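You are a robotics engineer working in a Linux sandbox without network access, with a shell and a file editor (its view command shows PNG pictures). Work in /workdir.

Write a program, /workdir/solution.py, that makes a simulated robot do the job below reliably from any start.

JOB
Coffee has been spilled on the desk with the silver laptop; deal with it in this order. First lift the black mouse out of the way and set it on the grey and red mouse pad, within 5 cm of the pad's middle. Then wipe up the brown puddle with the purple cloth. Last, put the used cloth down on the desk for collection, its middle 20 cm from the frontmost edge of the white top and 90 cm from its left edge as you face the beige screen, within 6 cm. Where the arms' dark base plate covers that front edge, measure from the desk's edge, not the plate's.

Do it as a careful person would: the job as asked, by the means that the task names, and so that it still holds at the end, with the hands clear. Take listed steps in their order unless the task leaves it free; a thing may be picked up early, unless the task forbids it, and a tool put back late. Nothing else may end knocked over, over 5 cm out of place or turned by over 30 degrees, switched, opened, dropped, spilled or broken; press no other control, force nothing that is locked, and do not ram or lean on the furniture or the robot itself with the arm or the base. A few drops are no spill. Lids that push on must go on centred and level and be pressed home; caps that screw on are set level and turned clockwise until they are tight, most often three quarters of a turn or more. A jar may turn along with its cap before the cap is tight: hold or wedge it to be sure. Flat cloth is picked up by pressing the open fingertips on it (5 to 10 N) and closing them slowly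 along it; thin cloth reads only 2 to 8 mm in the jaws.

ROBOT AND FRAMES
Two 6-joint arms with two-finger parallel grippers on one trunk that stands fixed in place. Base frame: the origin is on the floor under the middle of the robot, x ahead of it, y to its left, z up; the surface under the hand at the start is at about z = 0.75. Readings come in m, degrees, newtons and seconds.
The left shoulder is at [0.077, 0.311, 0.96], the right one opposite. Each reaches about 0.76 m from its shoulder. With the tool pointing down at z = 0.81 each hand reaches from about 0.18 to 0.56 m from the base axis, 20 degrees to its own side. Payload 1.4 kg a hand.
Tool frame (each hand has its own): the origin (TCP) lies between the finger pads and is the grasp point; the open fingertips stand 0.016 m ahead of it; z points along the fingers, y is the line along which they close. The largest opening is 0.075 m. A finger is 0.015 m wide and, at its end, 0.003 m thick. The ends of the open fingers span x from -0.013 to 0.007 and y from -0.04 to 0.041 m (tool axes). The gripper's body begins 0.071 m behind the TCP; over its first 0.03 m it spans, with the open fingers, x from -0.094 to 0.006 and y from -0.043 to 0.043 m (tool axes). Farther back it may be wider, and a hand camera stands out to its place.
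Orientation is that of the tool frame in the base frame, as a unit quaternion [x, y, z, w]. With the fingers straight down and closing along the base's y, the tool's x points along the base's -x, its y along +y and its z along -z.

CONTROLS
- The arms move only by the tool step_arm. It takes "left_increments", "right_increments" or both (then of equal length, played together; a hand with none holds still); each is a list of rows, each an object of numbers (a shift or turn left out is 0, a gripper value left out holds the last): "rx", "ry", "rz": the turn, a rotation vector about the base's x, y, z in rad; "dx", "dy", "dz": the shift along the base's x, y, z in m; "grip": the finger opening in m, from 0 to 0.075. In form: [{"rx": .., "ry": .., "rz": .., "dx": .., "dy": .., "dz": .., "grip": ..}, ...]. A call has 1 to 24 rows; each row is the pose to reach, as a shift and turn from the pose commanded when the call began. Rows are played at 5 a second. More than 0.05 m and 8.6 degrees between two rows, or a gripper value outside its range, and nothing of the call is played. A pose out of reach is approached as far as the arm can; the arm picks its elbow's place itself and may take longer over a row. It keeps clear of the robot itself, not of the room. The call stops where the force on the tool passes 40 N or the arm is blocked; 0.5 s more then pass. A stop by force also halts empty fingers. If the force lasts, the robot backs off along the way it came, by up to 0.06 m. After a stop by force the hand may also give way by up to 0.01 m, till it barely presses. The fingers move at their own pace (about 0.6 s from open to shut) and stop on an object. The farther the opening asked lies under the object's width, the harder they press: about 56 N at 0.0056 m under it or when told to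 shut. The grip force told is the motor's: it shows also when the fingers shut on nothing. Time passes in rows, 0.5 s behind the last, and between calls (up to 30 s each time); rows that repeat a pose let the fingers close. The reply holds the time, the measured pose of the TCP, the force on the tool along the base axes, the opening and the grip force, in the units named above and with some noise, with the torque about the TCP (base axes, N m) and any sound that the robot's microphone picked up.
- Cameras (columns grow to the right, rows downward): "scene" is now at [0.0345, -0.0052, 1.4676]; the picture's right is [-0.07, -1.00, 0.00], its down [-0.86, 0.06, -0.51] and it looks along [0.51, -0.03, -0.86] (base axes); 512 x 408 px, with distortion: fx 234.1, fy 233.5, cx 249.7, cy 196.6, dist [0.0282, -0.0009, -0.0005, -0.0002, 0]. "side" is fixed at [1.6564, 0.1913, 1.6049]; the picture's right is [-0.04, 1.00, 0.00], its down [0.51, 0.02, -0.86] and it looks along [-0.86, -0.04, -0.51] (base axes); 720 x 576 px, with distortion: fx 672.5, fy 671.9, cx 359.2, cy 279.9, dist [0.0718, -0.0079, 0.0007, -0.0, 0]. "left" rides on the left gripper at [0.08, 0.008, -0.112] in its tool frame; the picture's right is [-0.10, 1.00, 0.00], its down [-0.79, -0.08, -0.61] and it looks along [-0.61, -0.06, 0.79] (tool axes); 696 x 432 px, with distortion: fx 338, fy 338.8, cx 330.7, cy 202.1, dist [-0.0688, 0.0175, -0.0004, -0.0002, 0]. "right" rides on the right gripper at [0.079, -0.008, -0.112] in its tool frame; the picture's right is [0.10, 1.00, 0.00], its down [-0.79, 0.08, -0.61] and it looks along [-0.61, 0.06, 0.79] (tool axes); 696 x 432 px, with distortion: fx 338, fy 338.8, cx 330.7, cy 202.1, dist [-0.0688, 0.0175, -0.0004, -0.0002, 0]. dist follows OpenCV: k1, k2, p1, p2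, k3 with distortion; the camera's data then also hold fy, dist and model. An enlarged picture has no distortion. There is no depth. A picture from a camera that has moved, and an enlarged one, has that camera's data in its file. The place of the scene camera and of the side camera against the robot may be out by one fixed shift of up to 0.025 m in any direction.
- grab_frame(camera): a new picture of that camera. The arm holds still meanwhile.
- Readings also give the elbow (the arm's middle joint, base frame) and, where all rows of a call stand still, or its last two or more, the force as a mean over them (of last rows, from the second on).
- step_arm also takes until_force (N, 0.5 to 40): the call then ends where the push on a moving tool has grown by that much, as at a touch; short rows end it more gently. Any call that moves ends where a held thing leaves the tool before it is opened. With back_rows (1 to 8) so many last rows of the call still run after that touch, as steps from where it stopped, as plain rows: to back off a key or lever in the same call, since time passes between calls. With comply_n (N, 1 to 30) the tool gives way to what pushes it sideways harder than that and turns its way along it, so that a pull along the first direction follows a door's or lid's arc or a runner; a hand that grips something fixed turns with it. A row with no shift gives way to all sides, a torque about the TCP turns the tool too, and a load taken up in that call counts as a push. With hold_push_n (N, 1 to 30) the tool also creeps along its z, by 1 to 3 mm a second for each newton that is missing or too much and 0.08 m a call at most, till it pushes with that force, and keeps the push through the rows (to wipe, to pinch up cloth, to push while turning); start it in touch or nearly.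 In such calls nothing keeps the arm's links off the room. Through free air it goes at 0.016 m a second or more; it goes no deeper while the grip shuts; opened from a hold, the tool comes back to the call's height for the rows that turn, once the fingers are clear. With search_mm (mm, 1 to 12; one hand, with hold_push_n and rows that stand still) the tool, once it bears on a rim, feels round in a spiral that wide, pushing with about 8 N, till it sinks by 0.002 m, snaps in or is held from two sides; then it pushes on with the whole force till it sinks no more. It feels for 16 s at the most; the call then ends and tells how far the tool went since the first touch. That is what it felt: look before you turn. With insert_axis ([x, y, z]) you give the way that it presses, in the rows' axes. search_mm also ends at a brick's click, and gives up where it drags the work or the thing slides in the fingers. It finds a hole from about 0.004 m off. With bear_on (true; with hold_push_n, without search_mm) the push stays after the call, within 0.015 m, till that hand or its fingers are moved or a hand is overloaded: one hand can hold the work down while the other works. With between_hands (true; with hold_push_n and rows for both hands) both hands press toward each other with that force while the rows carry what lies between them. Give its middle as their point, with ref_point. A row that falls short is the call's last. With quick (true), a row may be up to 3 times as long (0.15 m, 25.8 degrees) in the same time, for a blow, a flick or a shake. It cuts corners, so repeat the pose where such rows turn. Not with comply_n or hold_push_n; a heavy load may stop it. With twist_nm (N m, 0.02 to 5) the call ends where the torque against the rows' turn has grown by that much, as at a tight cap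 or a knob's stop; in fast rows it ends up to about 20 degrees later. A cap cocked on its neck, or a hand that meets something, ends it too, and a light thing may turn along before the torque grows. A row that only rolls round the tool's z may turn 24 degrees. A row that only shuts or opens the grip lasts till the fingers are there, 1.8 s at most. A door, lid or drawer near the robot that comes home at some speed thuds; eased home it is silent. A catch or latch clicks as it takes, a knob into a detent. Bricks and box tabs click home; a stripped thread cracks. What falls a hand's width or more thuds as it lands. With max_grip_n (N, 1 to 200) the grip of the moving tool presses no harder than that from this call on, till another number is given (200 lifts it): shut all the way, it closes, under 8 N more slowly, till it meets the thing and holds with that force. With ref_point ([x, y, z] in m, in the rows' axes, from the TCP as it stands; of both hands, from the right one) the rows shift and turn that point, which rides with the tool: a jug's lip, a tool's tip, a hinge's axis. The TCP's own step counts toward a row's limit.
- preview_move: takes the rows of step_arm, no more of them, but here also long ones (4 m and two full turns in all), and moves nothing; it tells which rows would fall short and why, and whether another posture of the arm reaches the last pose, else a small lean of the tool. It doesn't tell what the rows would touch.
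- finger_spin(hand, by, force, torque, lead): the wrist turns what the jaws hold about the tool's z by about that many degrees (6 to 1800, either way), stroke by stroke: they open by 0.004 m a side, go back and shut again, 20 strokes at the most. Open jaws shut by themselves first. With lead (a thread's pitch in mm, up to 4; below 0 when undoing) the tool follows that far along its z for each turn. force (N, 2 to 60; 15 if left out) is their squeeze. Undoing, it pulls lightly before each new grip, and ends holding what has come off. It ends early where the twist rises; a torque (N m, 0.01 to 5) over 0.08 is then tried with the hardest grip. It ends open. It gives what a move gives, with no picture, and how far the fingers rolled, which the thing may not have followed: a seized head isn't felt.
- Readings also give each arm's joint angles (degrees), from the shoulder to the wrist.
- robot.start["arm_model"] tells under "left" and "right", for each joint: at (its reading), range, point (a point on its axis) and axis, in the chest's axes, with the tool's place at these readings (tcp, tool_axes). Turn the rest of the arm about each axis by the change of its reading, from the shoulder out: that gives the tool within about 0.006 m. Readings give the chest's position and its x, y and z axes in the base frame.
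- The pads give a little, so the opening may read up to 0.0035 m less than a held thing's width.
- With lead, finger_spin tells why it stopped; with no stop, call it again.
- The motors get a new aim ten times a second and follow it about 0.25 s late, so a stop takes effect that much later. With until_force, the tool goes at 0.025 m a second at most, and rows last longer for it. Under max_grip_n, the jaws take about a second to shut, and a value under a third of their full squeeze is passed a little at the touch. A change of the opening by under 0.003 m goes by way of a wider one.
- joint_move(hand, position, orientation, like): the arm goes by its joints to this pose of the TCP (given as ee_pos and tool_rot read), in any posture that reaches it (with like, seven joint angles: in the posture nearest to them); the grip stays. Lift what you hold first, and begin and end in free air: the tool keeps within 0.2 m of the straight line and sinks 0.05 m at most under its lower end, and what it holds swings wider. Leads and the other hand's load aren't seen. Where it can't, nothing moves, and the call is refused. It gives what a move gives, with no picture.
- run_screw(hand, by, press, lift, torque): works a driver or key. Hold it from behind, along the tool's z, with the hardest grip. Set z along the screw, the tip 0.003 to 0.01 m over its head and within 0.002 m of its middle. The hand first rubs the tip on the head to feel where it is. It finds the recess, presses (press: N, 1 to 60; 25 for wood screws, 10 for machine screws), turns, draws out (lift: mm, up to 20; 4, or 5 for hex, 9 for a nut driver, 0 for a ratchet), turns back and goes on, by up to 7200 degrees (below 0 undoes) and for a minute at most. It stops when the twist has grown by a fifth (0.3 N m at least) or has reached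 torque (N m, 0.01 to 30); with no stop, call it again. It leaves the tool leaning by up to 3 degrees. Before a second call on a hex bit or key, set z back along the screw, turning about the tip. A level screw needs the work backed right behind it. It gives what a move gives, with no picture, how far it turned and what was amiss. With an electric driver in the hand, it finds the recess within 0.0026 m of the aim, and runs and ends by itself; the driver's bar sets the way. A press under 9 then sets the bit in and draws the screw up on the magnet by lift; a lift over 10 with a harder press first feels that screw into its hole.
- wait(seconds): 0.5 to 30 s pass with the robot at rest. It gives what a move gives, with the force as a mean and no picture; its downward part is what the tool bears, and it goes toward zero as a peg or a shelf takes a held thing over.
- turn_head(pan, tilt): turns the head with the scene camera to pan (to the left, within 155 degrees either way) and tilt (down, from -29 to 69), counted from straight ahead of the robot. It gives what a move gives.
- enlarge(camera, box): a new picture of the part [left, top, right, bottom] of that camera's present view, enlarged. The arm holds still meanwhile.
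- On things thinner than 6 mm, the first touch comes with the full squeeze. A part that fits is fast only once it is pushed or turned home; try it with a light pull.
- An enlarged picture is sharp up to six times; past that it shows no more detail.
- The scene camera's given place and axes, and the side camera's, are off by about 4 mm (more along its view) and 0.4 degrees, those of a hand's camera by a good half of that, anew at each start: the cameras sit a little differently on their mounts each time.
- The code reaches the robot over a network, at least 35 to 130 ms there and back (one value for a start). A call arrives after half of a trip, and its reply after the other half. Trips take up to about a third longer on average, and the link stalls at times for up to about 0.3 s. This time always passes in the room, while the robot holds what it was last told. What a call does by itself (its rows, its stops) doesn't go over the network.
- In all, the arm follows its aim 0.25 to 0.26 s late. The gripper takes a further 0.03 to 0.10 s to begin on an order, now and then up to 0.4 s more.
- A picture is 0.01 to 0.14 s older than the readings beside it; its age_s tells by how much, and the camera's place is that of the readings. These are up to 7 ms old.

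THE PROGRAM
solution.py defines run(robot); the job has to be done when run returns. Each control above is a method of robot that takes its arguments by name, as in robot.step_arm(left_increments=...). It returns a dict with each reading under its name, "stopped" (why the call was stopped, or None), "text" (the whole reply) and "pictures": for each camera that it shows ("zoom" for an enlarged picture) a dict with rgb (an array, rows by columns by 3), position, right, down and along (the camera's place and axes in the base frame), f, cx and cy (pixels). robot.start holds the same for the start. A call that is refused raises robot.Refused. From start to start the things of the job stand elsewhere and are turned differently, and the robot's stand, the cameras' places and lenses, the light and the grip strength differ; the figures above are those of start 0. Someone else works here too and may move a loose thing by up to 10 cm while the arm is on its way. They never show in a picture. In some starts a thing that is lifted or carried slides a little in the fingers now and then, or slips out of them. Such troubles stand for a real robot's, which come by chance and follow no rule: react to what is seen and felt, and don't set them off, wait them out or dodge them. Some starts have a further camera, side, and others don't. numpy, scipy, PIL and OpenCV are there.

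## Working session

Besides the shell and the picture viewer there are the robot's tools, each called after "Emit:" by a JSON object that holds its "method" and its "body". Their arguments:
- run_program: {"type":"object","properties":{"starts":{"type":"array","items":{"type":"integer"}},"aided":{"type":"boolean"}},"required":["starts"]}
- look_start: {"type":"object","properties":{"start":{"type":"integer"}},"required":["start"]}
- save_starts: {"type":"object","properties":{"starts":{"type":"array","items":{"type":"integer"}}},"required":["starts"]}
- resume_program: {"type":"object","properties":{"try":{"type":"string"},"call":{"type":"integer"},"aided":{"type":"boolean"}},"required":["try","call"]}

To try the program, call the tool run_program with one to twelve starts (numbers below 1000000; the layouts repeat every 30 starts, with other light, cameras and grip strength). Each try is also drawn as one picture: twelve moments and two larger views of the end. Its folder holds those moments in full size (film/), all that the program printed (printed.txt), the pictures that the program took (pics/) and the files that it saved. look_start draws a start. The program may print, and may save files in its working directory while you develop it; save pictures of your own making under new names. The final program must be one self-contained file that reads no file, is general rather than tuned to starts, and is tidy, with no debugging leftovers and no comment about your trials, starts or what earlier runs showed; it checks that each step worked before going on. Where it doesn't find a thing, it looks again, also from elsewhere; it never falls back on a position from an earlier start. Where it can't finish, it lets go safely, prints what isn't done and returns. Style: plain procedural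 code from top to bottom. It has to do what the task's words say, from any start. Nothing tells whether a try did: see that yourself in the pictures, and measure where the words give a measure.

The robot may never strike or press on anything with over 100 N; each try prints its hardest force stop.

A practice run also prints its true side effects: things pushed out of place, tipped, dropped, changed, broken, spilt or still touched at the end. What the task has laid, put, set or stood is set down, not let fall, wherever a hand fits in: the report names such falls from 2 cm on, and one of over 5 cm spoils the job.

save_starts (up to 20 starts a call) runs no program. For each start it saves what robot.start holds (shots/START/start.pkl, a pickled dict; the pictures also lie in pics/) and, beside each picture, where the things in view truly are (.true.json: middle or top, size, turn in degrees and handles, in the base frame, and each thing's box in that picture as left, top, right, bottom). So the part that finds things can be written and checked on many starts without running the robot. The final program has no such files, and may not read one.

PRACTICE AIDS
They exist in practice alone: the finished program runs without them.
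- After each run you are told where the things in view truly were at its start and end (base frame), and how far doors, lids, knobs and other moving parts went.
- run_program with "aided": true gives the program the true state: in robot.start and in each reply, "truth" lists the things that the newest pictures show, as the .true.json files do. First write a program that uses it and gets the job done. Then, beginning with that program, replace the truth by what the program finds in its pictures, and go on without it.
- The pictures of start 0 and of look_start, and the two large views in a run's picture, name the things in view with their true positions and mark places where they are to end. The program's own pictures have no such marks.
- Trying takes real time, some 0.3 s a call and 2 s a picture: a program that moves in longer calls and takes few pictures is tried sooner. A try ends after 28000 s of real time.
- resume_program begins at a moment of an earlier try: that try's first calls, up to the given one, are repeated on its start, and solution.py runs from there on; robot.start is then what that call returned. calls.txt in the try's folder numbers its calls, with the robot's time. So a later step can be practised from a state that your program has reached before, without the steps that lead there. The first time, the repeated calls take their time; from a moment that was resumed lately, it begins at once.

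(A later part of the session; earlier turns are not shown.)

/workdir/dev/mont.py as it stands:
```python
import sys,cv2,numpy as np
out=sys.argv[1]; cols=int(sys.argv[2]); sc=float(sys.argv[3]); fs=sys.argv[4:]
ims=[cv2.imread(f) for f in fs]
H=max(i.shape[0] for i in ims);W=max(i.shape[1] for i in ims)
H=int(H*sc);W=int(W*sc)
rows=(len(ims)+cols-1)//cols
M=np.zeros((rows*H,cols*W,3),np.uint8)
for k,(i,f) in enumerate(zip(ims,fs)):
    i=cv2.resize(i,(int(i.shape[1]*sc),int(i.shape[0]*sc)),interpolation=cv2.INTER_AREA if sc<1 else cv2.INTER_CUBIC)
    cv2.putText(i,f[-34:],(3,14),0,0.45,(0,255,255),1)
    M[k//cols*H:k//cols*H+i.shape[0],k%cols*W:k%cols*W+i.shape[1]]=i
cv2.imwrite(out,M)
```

```bash
cd /workdir; python3 dev/mont.py /tmp/m.png 4 0.8 $(for i in 10 11 12 13 14 15 16 17 18 19 0; do echo shots/$i/pics/000_scene.png; done); python3 -c "
import pickle
for s in range(20):
    d=pickle.load(open(f'shots/{s}/start.pkl','rb'))
    print(s,[(c,p['rgb'].shape[:2],p['f'],p['model'],p['dist'][:2].tolist()) for c,p in d['pictures'].items() if c in('scene','left')], d['pictures']['scene']['position'],d['pictures']['side']['position'])
"
```

```text
0 [('scene', (408, 512), 234.1, 'radial', [0.0282, -0.0009]), ('left', (432, 696), 338.0, 'radial', [-0.0688, 0.0175])] [ 0.0345 -0.0052  1.4676] [1.6564 0.1913 1.6049]
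1 [('scene', (408, 512), 193.7, 'radial', [0.0282, -0.0009]), ('left', (432, 696), 338.0, 'radial', [-0.0688, 0.0175])] [ 0.0378 -0.012   1.4715] [ 1.5287 -0.1914  1.7137]
2 [('scene', (408, 512), 239.9, 'radial', [0.0282, -0.0009]), ('left', (432, 696), 338.0, 'radial', [-0.0688, 0.0175])] [ 0.0306 -0.0174  1.4657] [1.1325 0.4329 1.6921]
3 [('scene', (408, 512), 202.6, 'radial', [0.0282, -0.0009]), ('left', (432, 696), 338.0, 'radial', [-0.0688, 0.0175])] [ 0.0188 -0.0095  1.4557] [1.3148 0.3924 1.4741]
4 [('scene', (408, 512), 223.0, 'radial', [0.0282, -0.0009]), ('left', (432, 696), 338.0, 'radial', [-0.0688, 0.0175])] [ 0.0137 -0.0267  1.4558] [ 1.1985 -0.2495  1.6452]
5 [('scene', (408, 512), 197.1, 'radial', [0.0282, -0.0009]), ('left', (432, 696), 338.0, 'radial', [-0.0688, 0.0175])] [3.810e-02 1.200e-03 1.471e+00] [ 0.9753 -0.1989  1.7657]
6 [('scene', (408, 512), 199.2, 'radial', [0.0282, -0.0009]), ('left', (432, 696), 338.0, 'radial', [-0.0688, 0.0175])] [ 0.0335 -0.0102  1.4671] [1.2138 0.2642 1.6113]
7 [('scene', (408, 512), 202.1, 'radial', [0.0282, -0.0009]), ('left', (432, 696), 338.0, 'radial', [-0.0688, 0.0175])] [ 0.027  -0.0024  1.4612] [1.1769 1.0204 1.8752]
8 [('scene', (408, 512), 247.6, 'radial', [0.0282, -0.0009]), ('left', (432, 696), 338.0, 'radial', [-0.0688, 0.0175])] [ 0.0249 -0.0078  1.4598] [1.3725 0.2392 1.4722]
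9 [('scene', (408, 512), 227.3, 'radial', [0.0282, -0.0009]), ('left', (432, 696), 338.0, 'radial', [-0.0688, 0.0175])] [ 0.0197 -0.0042  1.456 ] [ 1.1636 -0.1217  1.6154]
10 [('scene', (408, 512), 246.1, 'radial', [0.0282, -0.0009]), ('left', (432, 696), 338.0, 'radial', [-0.0688, 0.0175])] [ 0.036  -0.0103  1.4695] [1.1909 0.2393 1.598 ]
11 [('scene', (408, 512), 251.7, 'radial', [0.0282, -0.0009]), ('left', (432, 696), 338.0, 'radial', [-0.0688, 0.0175])] [0.0222 0.0105 1.4582] [0.9796 0.1602 1.7797]
12 [('scene', (408, 512), 263.1, 'radial', [0.0282, -0.0009]), ('left', (432, 696), 338.0, 'radial', [-0.0688, 0.0175])] [ 0.0356 -0.0268  1.4728] [1.1704 0.4794 1.6147]
13 [('scene', (408, 512), 235.8, 'radial', [0.0282, -0.0009]), ('left', (432, 696), 338.0, 'radial', [-0.0688, 0.0175])] [0.0234 0.0058 1.4586] [1.1577 0.4405 1.6124]
14 [('scene', (408, 512), 239.8, 'radial', [0.0282, -0.0009]), ('left', (432, 696), 338.0, 'radial', [-0.0688, 0.0175])] [ 0.0207 -0.0088  1.457 ] [ 1.2522 -0.007   1.4581]
15 [('scene', (408, 512), 238.0, 'radial', [0.0282, -0.0009]), ('left', (432, 696), 338.0, 'radial', [-0.0688, 0.0175])] [0.0326 0.0015 1.4658] [1.2464 0.3497 1.5748]
16 [('scene', (408, 512), 203.2, 'radial', [0.0282, -0.0009]), ('left', (432, 696), 338.0, 'radial', [-0.0688, 0.0175])] [0.0302 0.0046 1.4638] [0.8913 0.8683 1.6773]
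17 [('scene', (408, 512), 197.3, 'radial', [0.0282, -0.0009]), ('left', (432, 696), 338.0, 'radial', [-0.0688, 0.0175])] [ 0.0268 -0.0198  1.4631] [ 0.9206 -0.1036  1.774 ]
18 [('scene', (408, 512), 239.9, 'radial', [0.0282, -0.0009]), ('left', (432, 696), 338.0, 'radial', [-0.0688, 0.0175])] [0.034  0.0054 1.4671] [1.05   0.939  1.4375]
19 [('scene', (408, 512), 226.4, 'radial', [0.0282, -0.0009]), ('left', (432, 696), 338.0, 'radial', [-0.0688, 0.0175])] [ 0.0388 -0.019   1.4738] [1.3039 0.408  1.4966]
```

View /tmp/m.png

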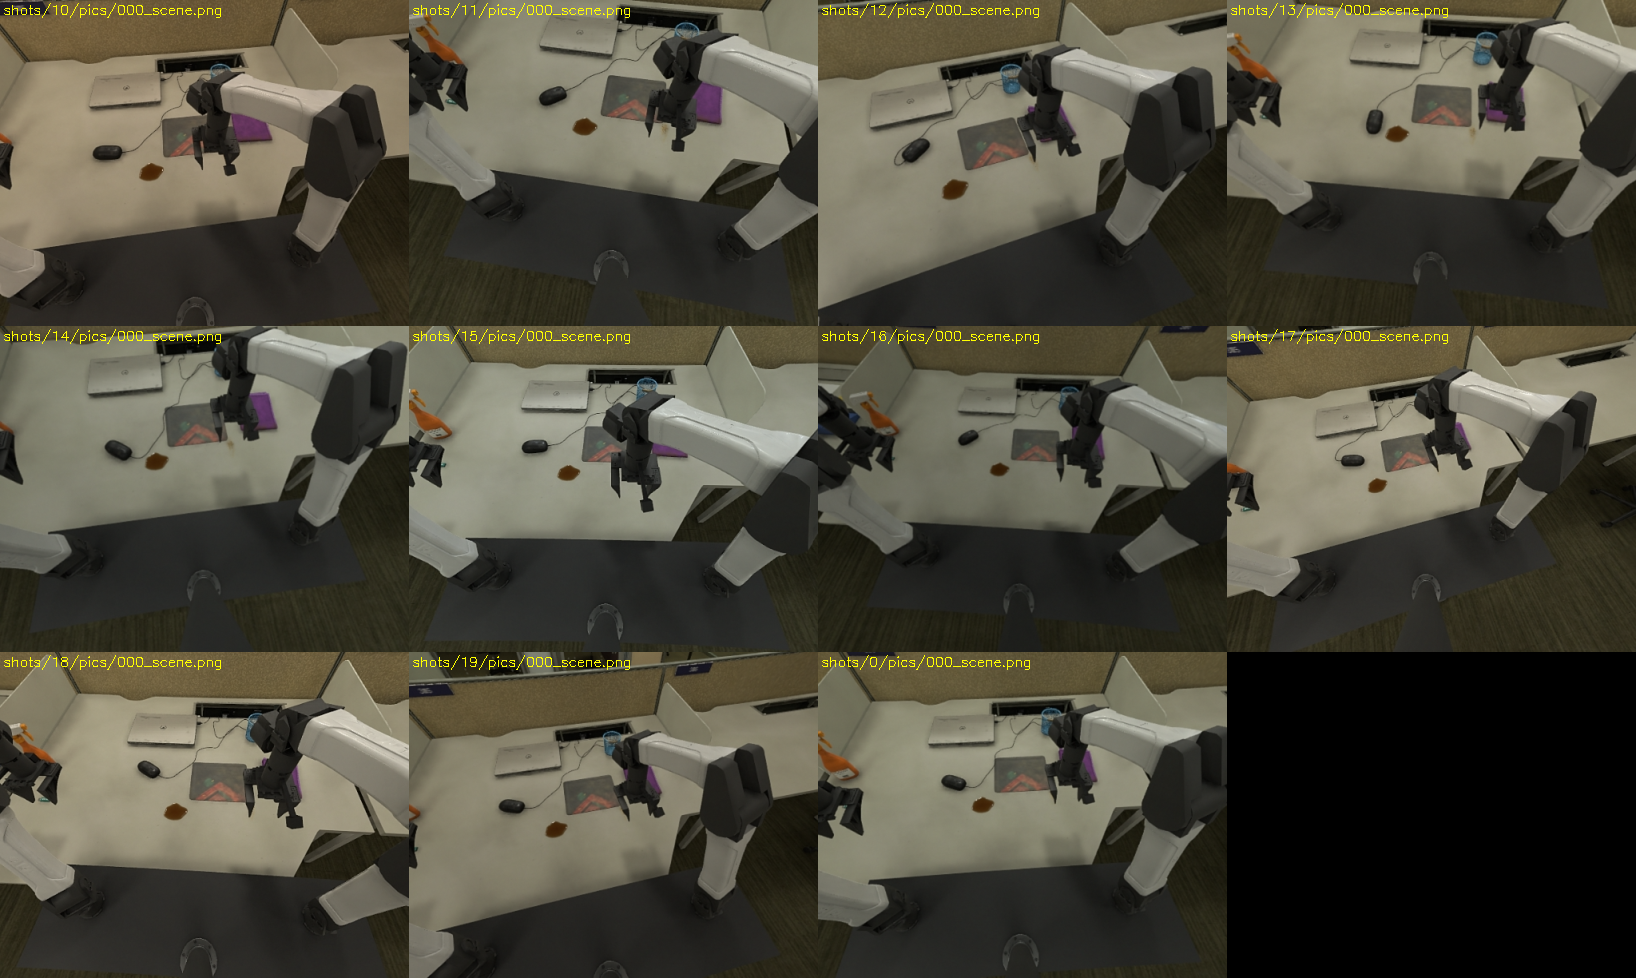

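```bash
cd /workdir; python3 dev/mont.py /tmp/m.png 2 1.1 runs/002_start4/pics/000_scene.png runs/002_start4/pics/000_side.png runs/002_start4/pics/000_left.png runs/002_start4/pics/000_right.png
```

```text
(no output)
```

View /tmp/m.png

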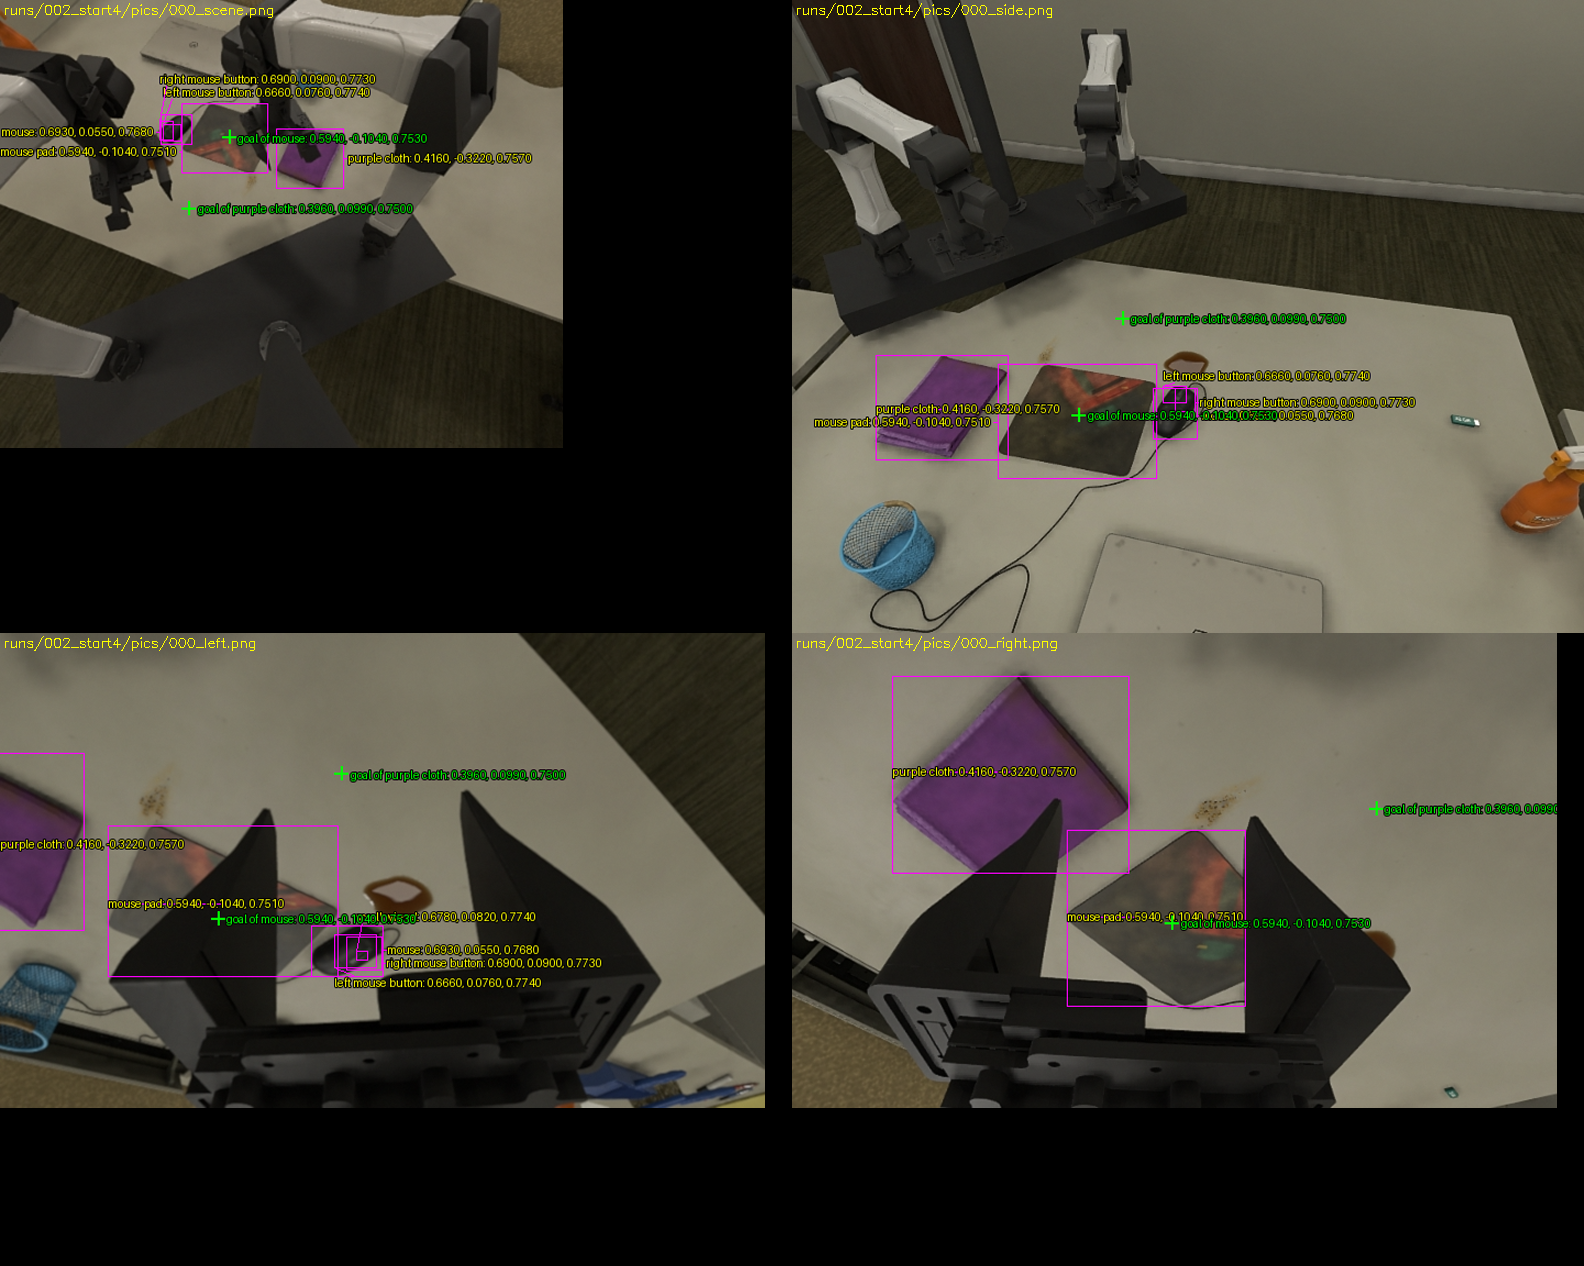

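```bash
cd /workdir; cat > dev/lib.py <<'E'
import numpy as np, cv2, pickle, json, glob
from scipy.spatial.transform import Rotation as Rot
def load(s): return pickle.load(open(f'/workdir/shots/{s}/start.pkl','rb'))
def truth(s):
    T={}
    for f in glob.glob(f'/workdir/shots/{s}/pics/*.true.json'):
        for t in json.load(open(f))['things']: T[t['name']]=t
    return T
def loadpic(f):
    p=json.load(open(f.replace('.png','.json')))
    for k in ('position','right','down','along'): p[k]=np.array(p[k])
    p['rgb']=cv2.imread(f)[:,:,::-1].copy()
    return p
def project(pic,P):
    d=np.asarray(P,float)-pic['position']
    z=d@pic['along']; zz=np.maximum(z,1e-3)
    x=d@pic['right']/zz; y=d@pic['down']/zz
    r2=x*x+y*y
    if pic.get('dist') is not None:
        k1,k2,p1,p2,k3=pic['dist']
        g=1+r2*(k1+r2*(k2+r2*k3))
        x,y=x*g+2*p1*x*y+p2*(r2+2*x*x), y*g+p1*(r2+2*y*y)+2*p2*x*y
    uv=np.stack([pic['f']*x+pic['cx'],pic.get('fy',pic['f'])*y+pic['cy']],-1)
    uv[(z<0.01)|(r2>6)]=-1e4
    return uv
def ortho(pic,x0,x1,y0,y1,res,z=0.75):
    xs=np.arange(x1,x0,-res); ys=np.arange(y1,y0,-res)
    X,Y=np.meshgrid(xs,ys,indexing='ij')
    uv=project(pic,np.stack([X,Y,np.full_like(X,z)],-1)).astype(np.float32)
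    return cv2.remap(pic['rgb'],uv[...,0],uv[...,1],cv2.INTER_LINEAR),X,Y
E
cat > dev/o1.py <<'E'
from lib import *
ims=[]
for s in [0,2,3,5,6,8,9,11,12,13,14,17]:
    d=load(s);T=truth(s)
    im,X,Y=ortho(d['pictures']['scene'],0.35,0.85,-0.5,0.5,0.002)
    im=im[:,:,::-1].copy()
    px=lambda p:(int((0.5-p[1])/0.002),int((0.85-p[0])/0.002))
    for n in ('mouse pad','purple cloth'):
        cv2.polylines(im,[np.array([px(c) for c in T[n]['corners']])],True,(0,255,0),1)
    m=T['mouse'];a=np.radians(m['yaw']);R=np.array([[np.cos(a),-np.sin(a)],[np.sin(a),np.cos(a)]])
    cv2.polylines(im,[np.array([px(np.array(m['centre'][:2])+R@np.array(c)*0.5) for c in [(.063,.117),(-.063,.117),(-.063,-.117),(.063,-.117)]])],True,(0,255,0),1)
    ims.append(im)
cv2.imwrite('/tmp/m.png',np.vstack([np.hstack(ims[i:i+3]) for i in range(0,12,3)]))
E
cd dev; python3 o1.py
```

```text
(no output)
```

View /tmp/m.png

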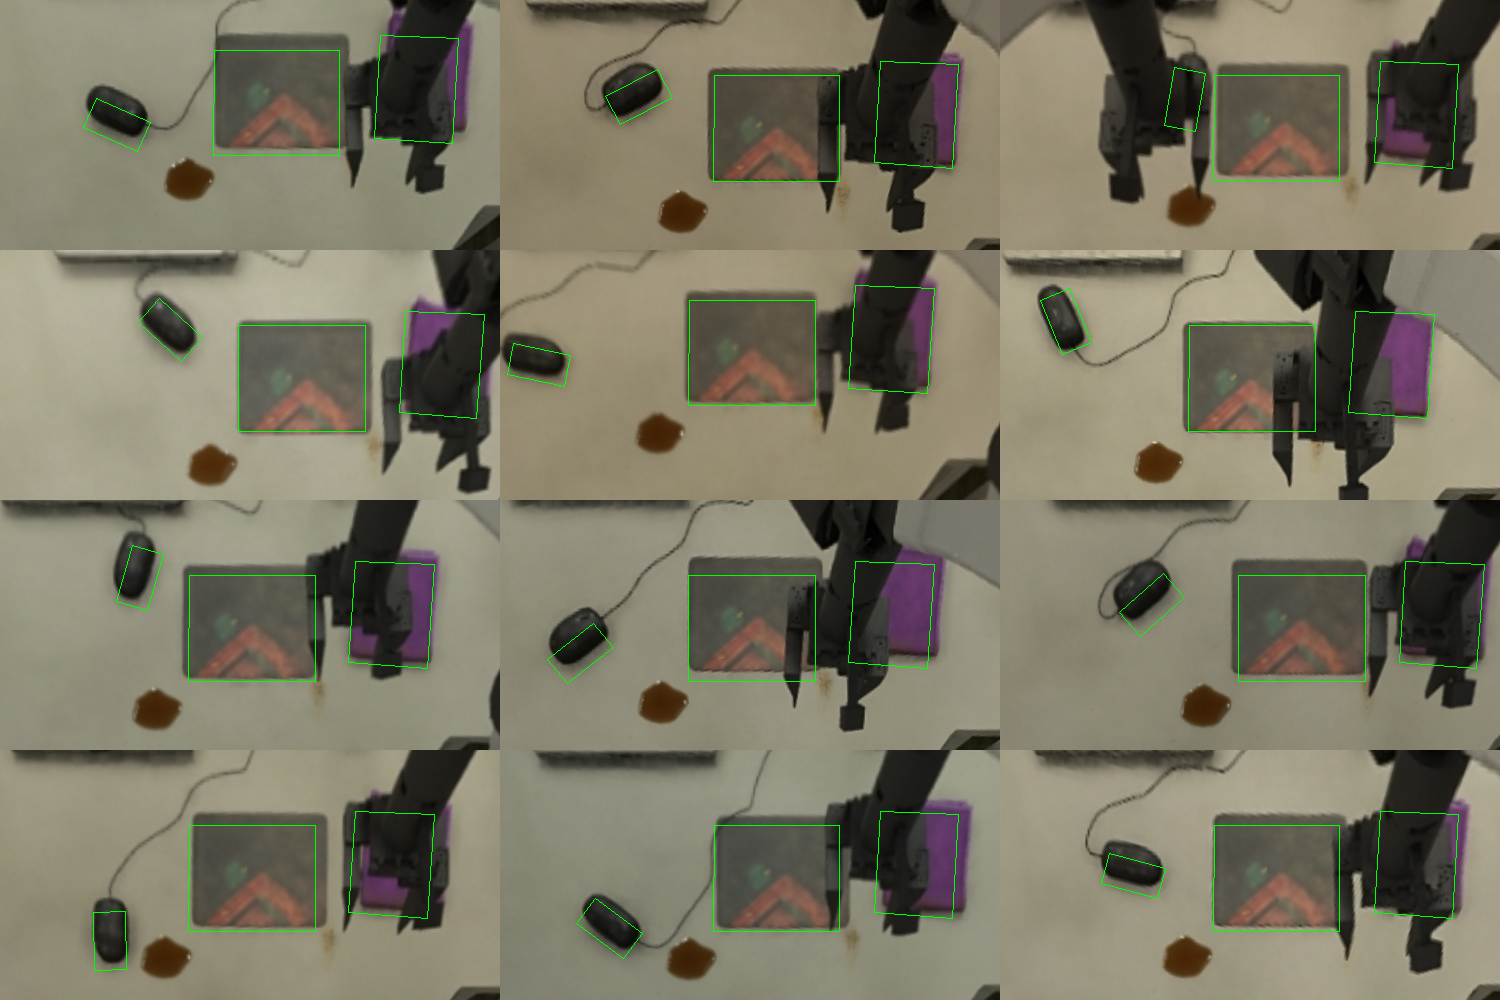

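```bash
cd /workdir; cat > solution.py <<'E'
import numpy as np
from scipy.spatial.transform import Rotation as Rot
def run(robot):
    s=robot.start
    cmd={h:(np.array(s[h+'_ee_pos']),Rot.from_quat(s[h+'_tool_rot'])) for h in('left','right')}
    down=Rot.from_quat([0,1,0,0])
    def go(t,**kw):
        n=1
        for h,(p,R) in t.items():
            n=max(n,int(np.ceil(np.linalg.norm(p-cmd[h][0])/0.035)),int(np.ceil((R*cmd[h][1].inv()).magnitude()/0.13)))
        a={}
        for h,(p,R) in t.items():
            d=np.array(p)-cmd[h][0];r=(R*cmd[h][1].inv()).as_rotvec()
            a[h+'_increments']=[dict(zip(('dx','dy','dz','rx','ry','rz'),map(float,np.r_[d,r]*(i+1)/n))) for i in range(n)]
            cmd[h]=(np.array(p),R)
        o=robot.step_arm(**a,**kw)
        print(t,o['text'],list(o),list(o['pictures']))
        return o
    go({'left':(np.array([0.22,0.50,1.05]),Rot.from_euler('z',50,degrees=True)*down),'right':(np.array([0.17,-0.53,1.05]),Rot.from_euler('z',-65,degrees=True)*down)})
    o=robot.turn_head(pan=0,tilt=55);print(o['text'],list(o['pictures']))
    o=robot.grab_frame(camera='scene');print(o['text'])
    o=robot.enlarge(camera='scene',box=[120,100,380,307]);print(o['text'],{k:v for k,v in o['pictures']['zoom'].items() if k!='rgb'},o['pictures']['zoom']['rgb'].shape)
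    o=robot.enlarge(camera='scene',box=[140,150,240,230])
    o=robot.turn_head(pan=55,tilt=55)
    o=robot.grab_frame(camera='scene')
    go({'left':(np.array([0.33,0.25,0.95]),Rot.from_euler('z',90,degrees=True)*down),'right':(np.array([0.45,-0.15,0.95]),Rot.from_euler('y',-25,degrees=True)*down)})
    robot.grab_frame(camera='scene')
    robot.grab_frame(camera='side')
    robot.enlarge(camera='side',box=[300,80,480,224])
    robot.enlarge(camera='side',box=[100,120,280,264])
    o=robot.preview_move(right_increments=[dict(dx=0.2,dz=-0.18)]);print(o)
    print(robot.wait(seconds=1)['text'])
E
```

```text
(no output)
```

Emit:
{"method": "run_program", "body": {"starts": [0], "aided": true}}

```text
start 0: the program ran to its end; ended at 11 s after 14 calls; force stops 0; side effects: none; picture: runs/003_start0/film.png
truly, at the start (base frame, m): mouse middle [0.6, 0.266, 0.768], turned 156.0 degrees; mouse pad middle [0.643, -0.054, 0.751], its own corners [[0.538, 0.073, 0.752], [0.538, -0.18, 0.752], [0.749, -0.18, 0.752], [0.749, 0.072, 0.752]], 100% lying open; purple cloth middle [0.672, -0.333, 0.757], its own corners [[0.772, -0.418, 0.752], [0.774, -0.413, 0.755], [0.773, -0.409, 0.759], [0.76, -0.418, 0.763]], 26% lying open; desk front strip top [0.296, 0.295, 0.75], turned -90.0 degrees; USB stick middle [0.5, 0.694, 0.754], turned 0.0 degrees; right mouse button middle [0.574, 0.243, 0.773], turned to -0.0 degrees (shut 0.0, open 2.0); scroll wheel middle [0.588, 0.238, 0.774], turned to 0.0 degrees (shut 0.0, open 360.0); left mouse button middle [0.599, 0.232, 0.774], turned to -0.0 degrees (shut 0.0, open 2.0)
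truly, at the end (base frame, m): mouse middle [0.6, 0.266, 0.768], turned 156.0 degrees; mouse pad middle [0.643, -0.054, 0.751], its own corners [[0.538, 0.073, 0.752], [0.538, -0.18, 0.752], [0.749, -0.18, 0.752], [0.749, 0.072, 0.752]], 100% lying open; purple cloth middle [0.672, -0.333, 0.757], its own corners [[0.772, -0.418, 0.752], [0.774, -0.413, 0.755], [0.773, -0.409, 0.759], [0.76, -0.418, 0.763]], 26% lying open; desk front strip top [0.296, 0.295, 0.75], turned -90.0 degrees; right mouse button middle [0.574, 0.243, 0.773], turned to -0.0 degrees (shut 0.0, open 2.0); scroll wheel middle [0.588, 0.238, 0.774], turned to 0.0 degrees (shut 0.0, open 360.0); left mouse button middle [0.599, 0.232, 0.774], turned to -0.0 degrees (shut 0.0, open 2.0)
truly, parts that move: right mouse button turns from 0 (shut) to 2 (open) degrees: -0 at the start, -0 to -0 on the way, -0 at the end; scroll wheel turns from 0 (shut) to 360 (open) degrees: 0 at the start, 0 to 0 on the way, 0 at the end; left mouse button turns from 0 (shut) to 2 (open) degrees: -0 at the start, -0 to -0 on the way, -0 at the end
ut the base axes)", 'right hand would fall short': "row 1 (row 1: the arm can't take that pose from this posture; short by 0.104 m and 0.0 degrees; no clear posture reaches the last pose from here; it does with the tool turned by [5.0, -29.0, 2.0] degrees about the base axes)", 'truth': [{'name': 'mouse', 'centre': [0.6, 0.266, 0.768], 'size': [0.063, 0.117, 0.036], 'yaw': 156.0, 'tilt': 0, 'foot_top_z': [0.75, 0.786]}, {'name': 'mouse pad', 'centre': [0.643, -0.054, 0.751], 'corners': [[0.749, -0.18, 0.752], [0.749, 0.072, 0.752], [0.538, 0.073, 0.752], [0.538, -0.18, 0.752]], 'top_z': 0.752, 'own_corners': [[0.538, 0.073, 0.752], [0.538, -0.18, 0.752], [0.749, -0.18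, 0.752], [0.749, 0.072, 0.752]], 'lies_open': 1.0}, {'name': 'purple cloth', 'centre': [0.672, -0.333, 0.757], 'corners': [[0.778, -0.261, 0.752], [0.574, -0.248, 0.755], [0.562, -0.404, 0.761], [0.772, -0.418, 0.752]], 'top_z': 0.778, 'own_corners': [[0.772, -0.418, 0.752], [0.774, -0.413, 0.755], [0.773, -0.409, 0.759], [0.76, -0.418, 0.763]], 'lies_open': 0.26}, {'name': 'desk front strip', 'top': [0.296, 0.295, 0.75], 'size': [1.1, 0.25], 'yaw': -90.0}, {'name': 'right mouse button', 'centre': [0.574, 0.243, 0.773], 'moves': 'turns', 'axis': [0.91, -0.41, 0.0], 'pivot': [0.6, 0.266, 0.784], 'now': -0.0, 'shut_open': [0.0, 2.0]}, {'name': 'scroll wheel', 'centre': [0.588, 0.238, 0.774], 'moves': 'turns', 'axis': [-0.91, 0.41, 0.0], 'pivot': [0.587, 0.238, 0.774], 'now': 0.0, 'shut_open': [0.0, 360.0]}, {'name': 'left mouse button', 'centre': [0.599, 0.232, 0.774], 'moves': 'turns', 'axis': [0.91, -0.41, 0.0], 'pivot': [0.6, 0.266, 0.784], 'now': -0.0, 'shut_open': [0.0, 2.0]}], 'pictures': {}}
time_s: 11.3
left_ee_pos: [0.3407, 0.2425, 0.9364]
left_tool_rot: [-0.641, 0.767, -0.004, 0.003]
left_force: [-0.5, 0.9, 2.7]
left_mean force: [-0.07, 0.89, 1.78]
left_moment: [-0.02, 0.03, -0.05]
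left_finger_gap: 0.0748
left_finger_force: 0.1
left_joint angles: [2.8, 4.0, 0.0, 110.4, 65.0, 90.0, 82.6]
left_elbow: [0.1, 0.298, 1.2216]
right_ee_pos: [0.4772, -0.0922, 0.9335]
right_tool_rot: [-0.089, 0.972, -0.018, 0.216]
right_force: [-5.2, -3.6, -1.4]
right_mean force: [-4.74, -3.32, -1.22]
right_moment: [0.07, 0.01, 0.01]
right_finger_gap: 0.0749
right_finger_force: 0.1
right_joint angles: [29.1, 32.5, 0.0, 73.8, 51.4, 101.6, 16.3]
right_elbow: [0.2006, -0.2188, 1.1844]
chest position: [-0.0001, -0.0, 0.96]
chest axes: [[1.0, 0.0, 0.0], [0.0, 1.0, 0.0], [0.0, 0.0, 1.0]]
head pan, tilt: [55.0, 55.1]
```

```bash
cd /workdir; ls runs/003_start0 runs/003_start0/*/; cat runs/003_start0/calls.txt | cut -c1-300; cut -c1-420 runs/003_start0/printed.txt | grep -v -e chest -e elbow -e moment -e finger| head -70
```

```text
runs/003_start0:
calls.txt
film
film.png
pics
printed.txt
solution.py

runs/003_start0/film/:
00_0s.png
01_0s.png
02_4s.png
03_4s.png
04_4s.png
05_6s.png
06_6s.png
07_9s.png
08_9s.png
09_9s.png
10_11s.png
11_11s.png

runs/003_start0/pics/:
000_left.json
000_left.png
000_right.json
000_right.png
000_scene.json
000_scene.png
000_side.json
000_side.png
003_scene.json
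003_scene.png
004_zoom.json
004_zoom.png
005_zoom.json
005_zoom.png
007_scene.json
007_scene.png
009_scene.json
009_scene.png
010_side.json
010_side.png
011_zoom.json
011_zoom.png
012_zoom.json
012_zoom.png
1 2.6 s step_arm
2 3.7 s turn_head
3 3.8 s grab_frame
4 3.9 s enlarge
5 4.0 s enlarge
6 5.7 s turn_head
7 5.8 s grab_frame
8 9.2 s step_arm
9 9.3 s grab_frame
10 9.4 s grab_frame
11 9.5 s enlarge
12 9.6 s enlarge
13 9.7 s preview_move
14 11.3 s wait
{'left': (array([0.22, 0.5 , 1.05]), Rotation.from_matrix(array([[-0.64278761, -0.76604444,  0.        ],
                            [-0.76604444,  0.64278761,  0.        ],
                            [-0.        ,  0.        , -1.        ]]))), 'right': (array([ 0.17, -0.53,  1.05]), Rotation.from_matrix(array([[-0.42261826,  0.90630779,  0.        ],
                            [ 0.90630779,  0.42261826,  0.        ],
                            [ 0.        ,  0.        , -1.        ]])))} time_s: 2.6
left_ee_pos: [0.2288, 0.4895, 1.0319]
left_tool_rot: [-0.336, 0.942, 0.003, 0.001]
left_force: [-1.6, -3.6, -3.0]
left_joint angles: [-46.8, 6.4, 0.0, 86.0, 87.4, 90.2, -7.7]
left hand out of reach, approached as far as the arm can: row 10 (row 10: joint 4 at its end (1 is at the shoulder); short by 0.005 m and 2.0 degrees)
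right_ee_pos: [0.1977, -0.469, 1.0311]
right_tool_rot: [0.456, 0.89, -0.002, -0.001]
right_force: [-1.6, 3.4, -3.4]
right_joint angles: [-51.2, -1.3, 0.0, 94.2, 87.1, 90.2, 3.0]
left joints allow a turn about the tool's z of: [110.0, -130.0]
right joints allow a turn about the tool's z of: [80.0, -90.0]
time_s: 3.7
left_ee_pos: [0.2289, 0.4895, 1.0319]
left_tool_rot: [-0.336, 0.942, 0.002, 0.001]
left_force: [-1.6, -2.5, -2.2]
left_joint angles: [-46.8, 6.4, 0.0, 86.0, 87.4, 90.2, -7.7]
right_ee_pos: [0.1978, -0.4691, 1.0312]
right_tool_rot: [0.456, 0.89, -0.002, 0.0]
right_force: [-1.5, 1.4, -2.0]
right_joint angles: [-51.2, -1.3, 0.0, 94.2, 87.1, 90.2, 3.0]
head pan, tilt: [0.0, 55.1] []
taken
1.98 times; it has an f, cx and cy of its own {'position': array([ 0.041, -0.   ,  1.474]), 'right': array([-6.e-04, -1.e+00,  0.e+00]), 'down': array([-8.201e-01,  5.000e-04, -5.722e-01]), 'along': array([ 5.722e-01, -3.000e-04, -8.201e-01]), 'f': 464.5, 'cx': 255.3, 'cy': 191.1, 'age_s': 0.03} (410, 512, 3)
{'left': (array([0.33, 0.25, 0.95]), Rotation.from_matrix(array([[-2.22044605e-16, -1.00000000e+00,  0.00000000e+00],
                            [-1.00000000e+00,  2.22044605e-16,  0.00000000e+00],
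                            [-0.00000000e+00,  0.00000000e+00, -1.00000000e+00]]))), 'right': (array([ 0.45, -0.15,  0.95]), Rotation.from_matrix(array([[-0.90630779,  0.        ,  0.42261826],
                            [ 0.        ,  1.        ,  0.        ],
                            [-0.42261826,  0.        , -0.90630779]])))} time_s: 9.2
left_ee_pos: [0.3408, 0.2426, 0.9365]
left_tool_rot: [-0.641, 0.767, -0.003, 0.004]
left_force: [-1.1, 1.2, 1.3]
left_joint angles: [2.8, 4.0, 0.0, 110.4, 65.0, 90.0, 82.6]
right_ee_pos: [0.4773, -0.093, 0.9341]
right_tool_rot: [-0.089, 0.972, -0.016, 0.216]
right_force: [-4.0, -3.9, 0.2]
right_joint angles: [28.9, 32.4, 0.0, 73.9, 51.4, 101.4, 16.3]
left joints allow a turn about the tool's z of: [210.0, -30.0]
right joints allow a turn about the tool's z of: [100.0, -140.0]
{'stopped': None, 'text': "right hand would fall short: row 1 (row 1: the arm can't take that pose from this posture; short by 0.104 m and 0.0 degrees; no clear posture reaches the last pose from here; it does with the tool turned by [5.0, -29.0, 2.0] degrees about the base axes)", 'right hand would fall short': "row 1 (row 1: the arm can't take that pose from this posture; short by 0.104 m and 0.0 degrees; no clear 
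time_s: 11.3
left_ee_pos: [0.3407, 0.2425, 0.9364]
left_tool_rot: [-0.641, 0.767, -0.004, 0.003]
left_force: [-0.5, 0.9, 2.7]
left_mean force: [-0.07, 0.89, 1.78]
left_joint angles: [2.8, 4.0, 0.0, 110.4, 65.0, 90.0, 82.6]
right_ee_pos: [0.4772, -0.0922, 0.9335]
right_tool_rot: [-0.089, 0.972, -0.018, 0.216]
right_force: [-5.2, -3.6, -1.4]
right_mean force: [-4.74, -3.32, -1.22]
right_joint angles: [29.1, 32.5, 0.0, 73.8, 51.4, 101.6, 16.3]
head pan, tilt: [55.0, 55.1]
```

```bash
cd /workdir; P=runs/003_start0/pics; python3 dev/mont.py /tmp/m.png 3 0.8 $P/003_scene.png $P/004_zoom.png $P/005_zoom.png $P/007_scene.png $P/009_scene.png $P/010_side.png $P/011_zoom.png $P/012_zoom.png
```

```text
(no output)
```

View /tmp/m.png

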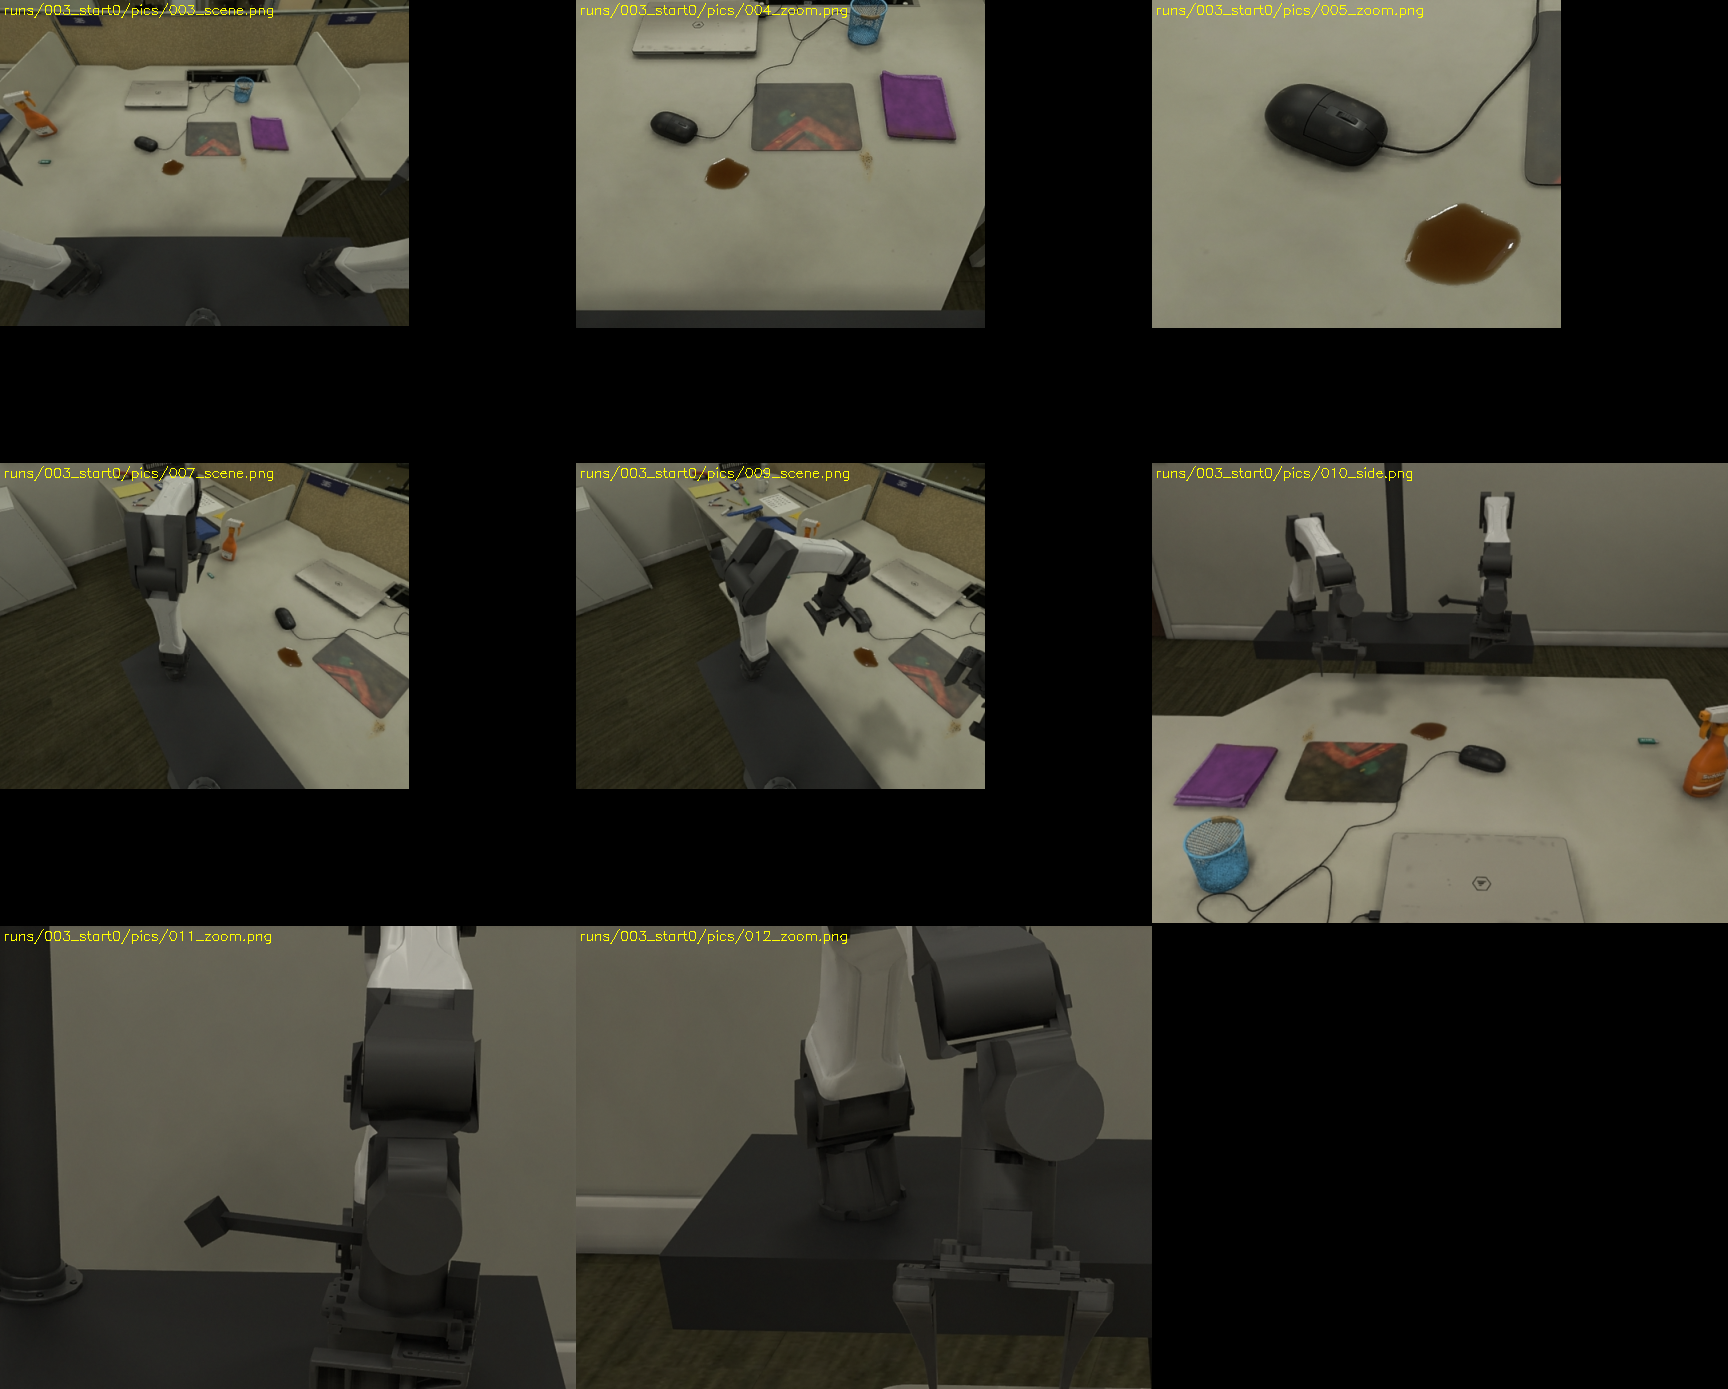

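```bash
cd /workdir/dev; sed -e "s/\['scene'\]/['right']/" o1.py > o2.py; python3 o2.py; cp /tmp/m.png /tmp/m2.png;  sed -e "s/\['scene'\]/['side']/" o1.py > o2.py; python3 o2.py
```

```text
(no output)
```

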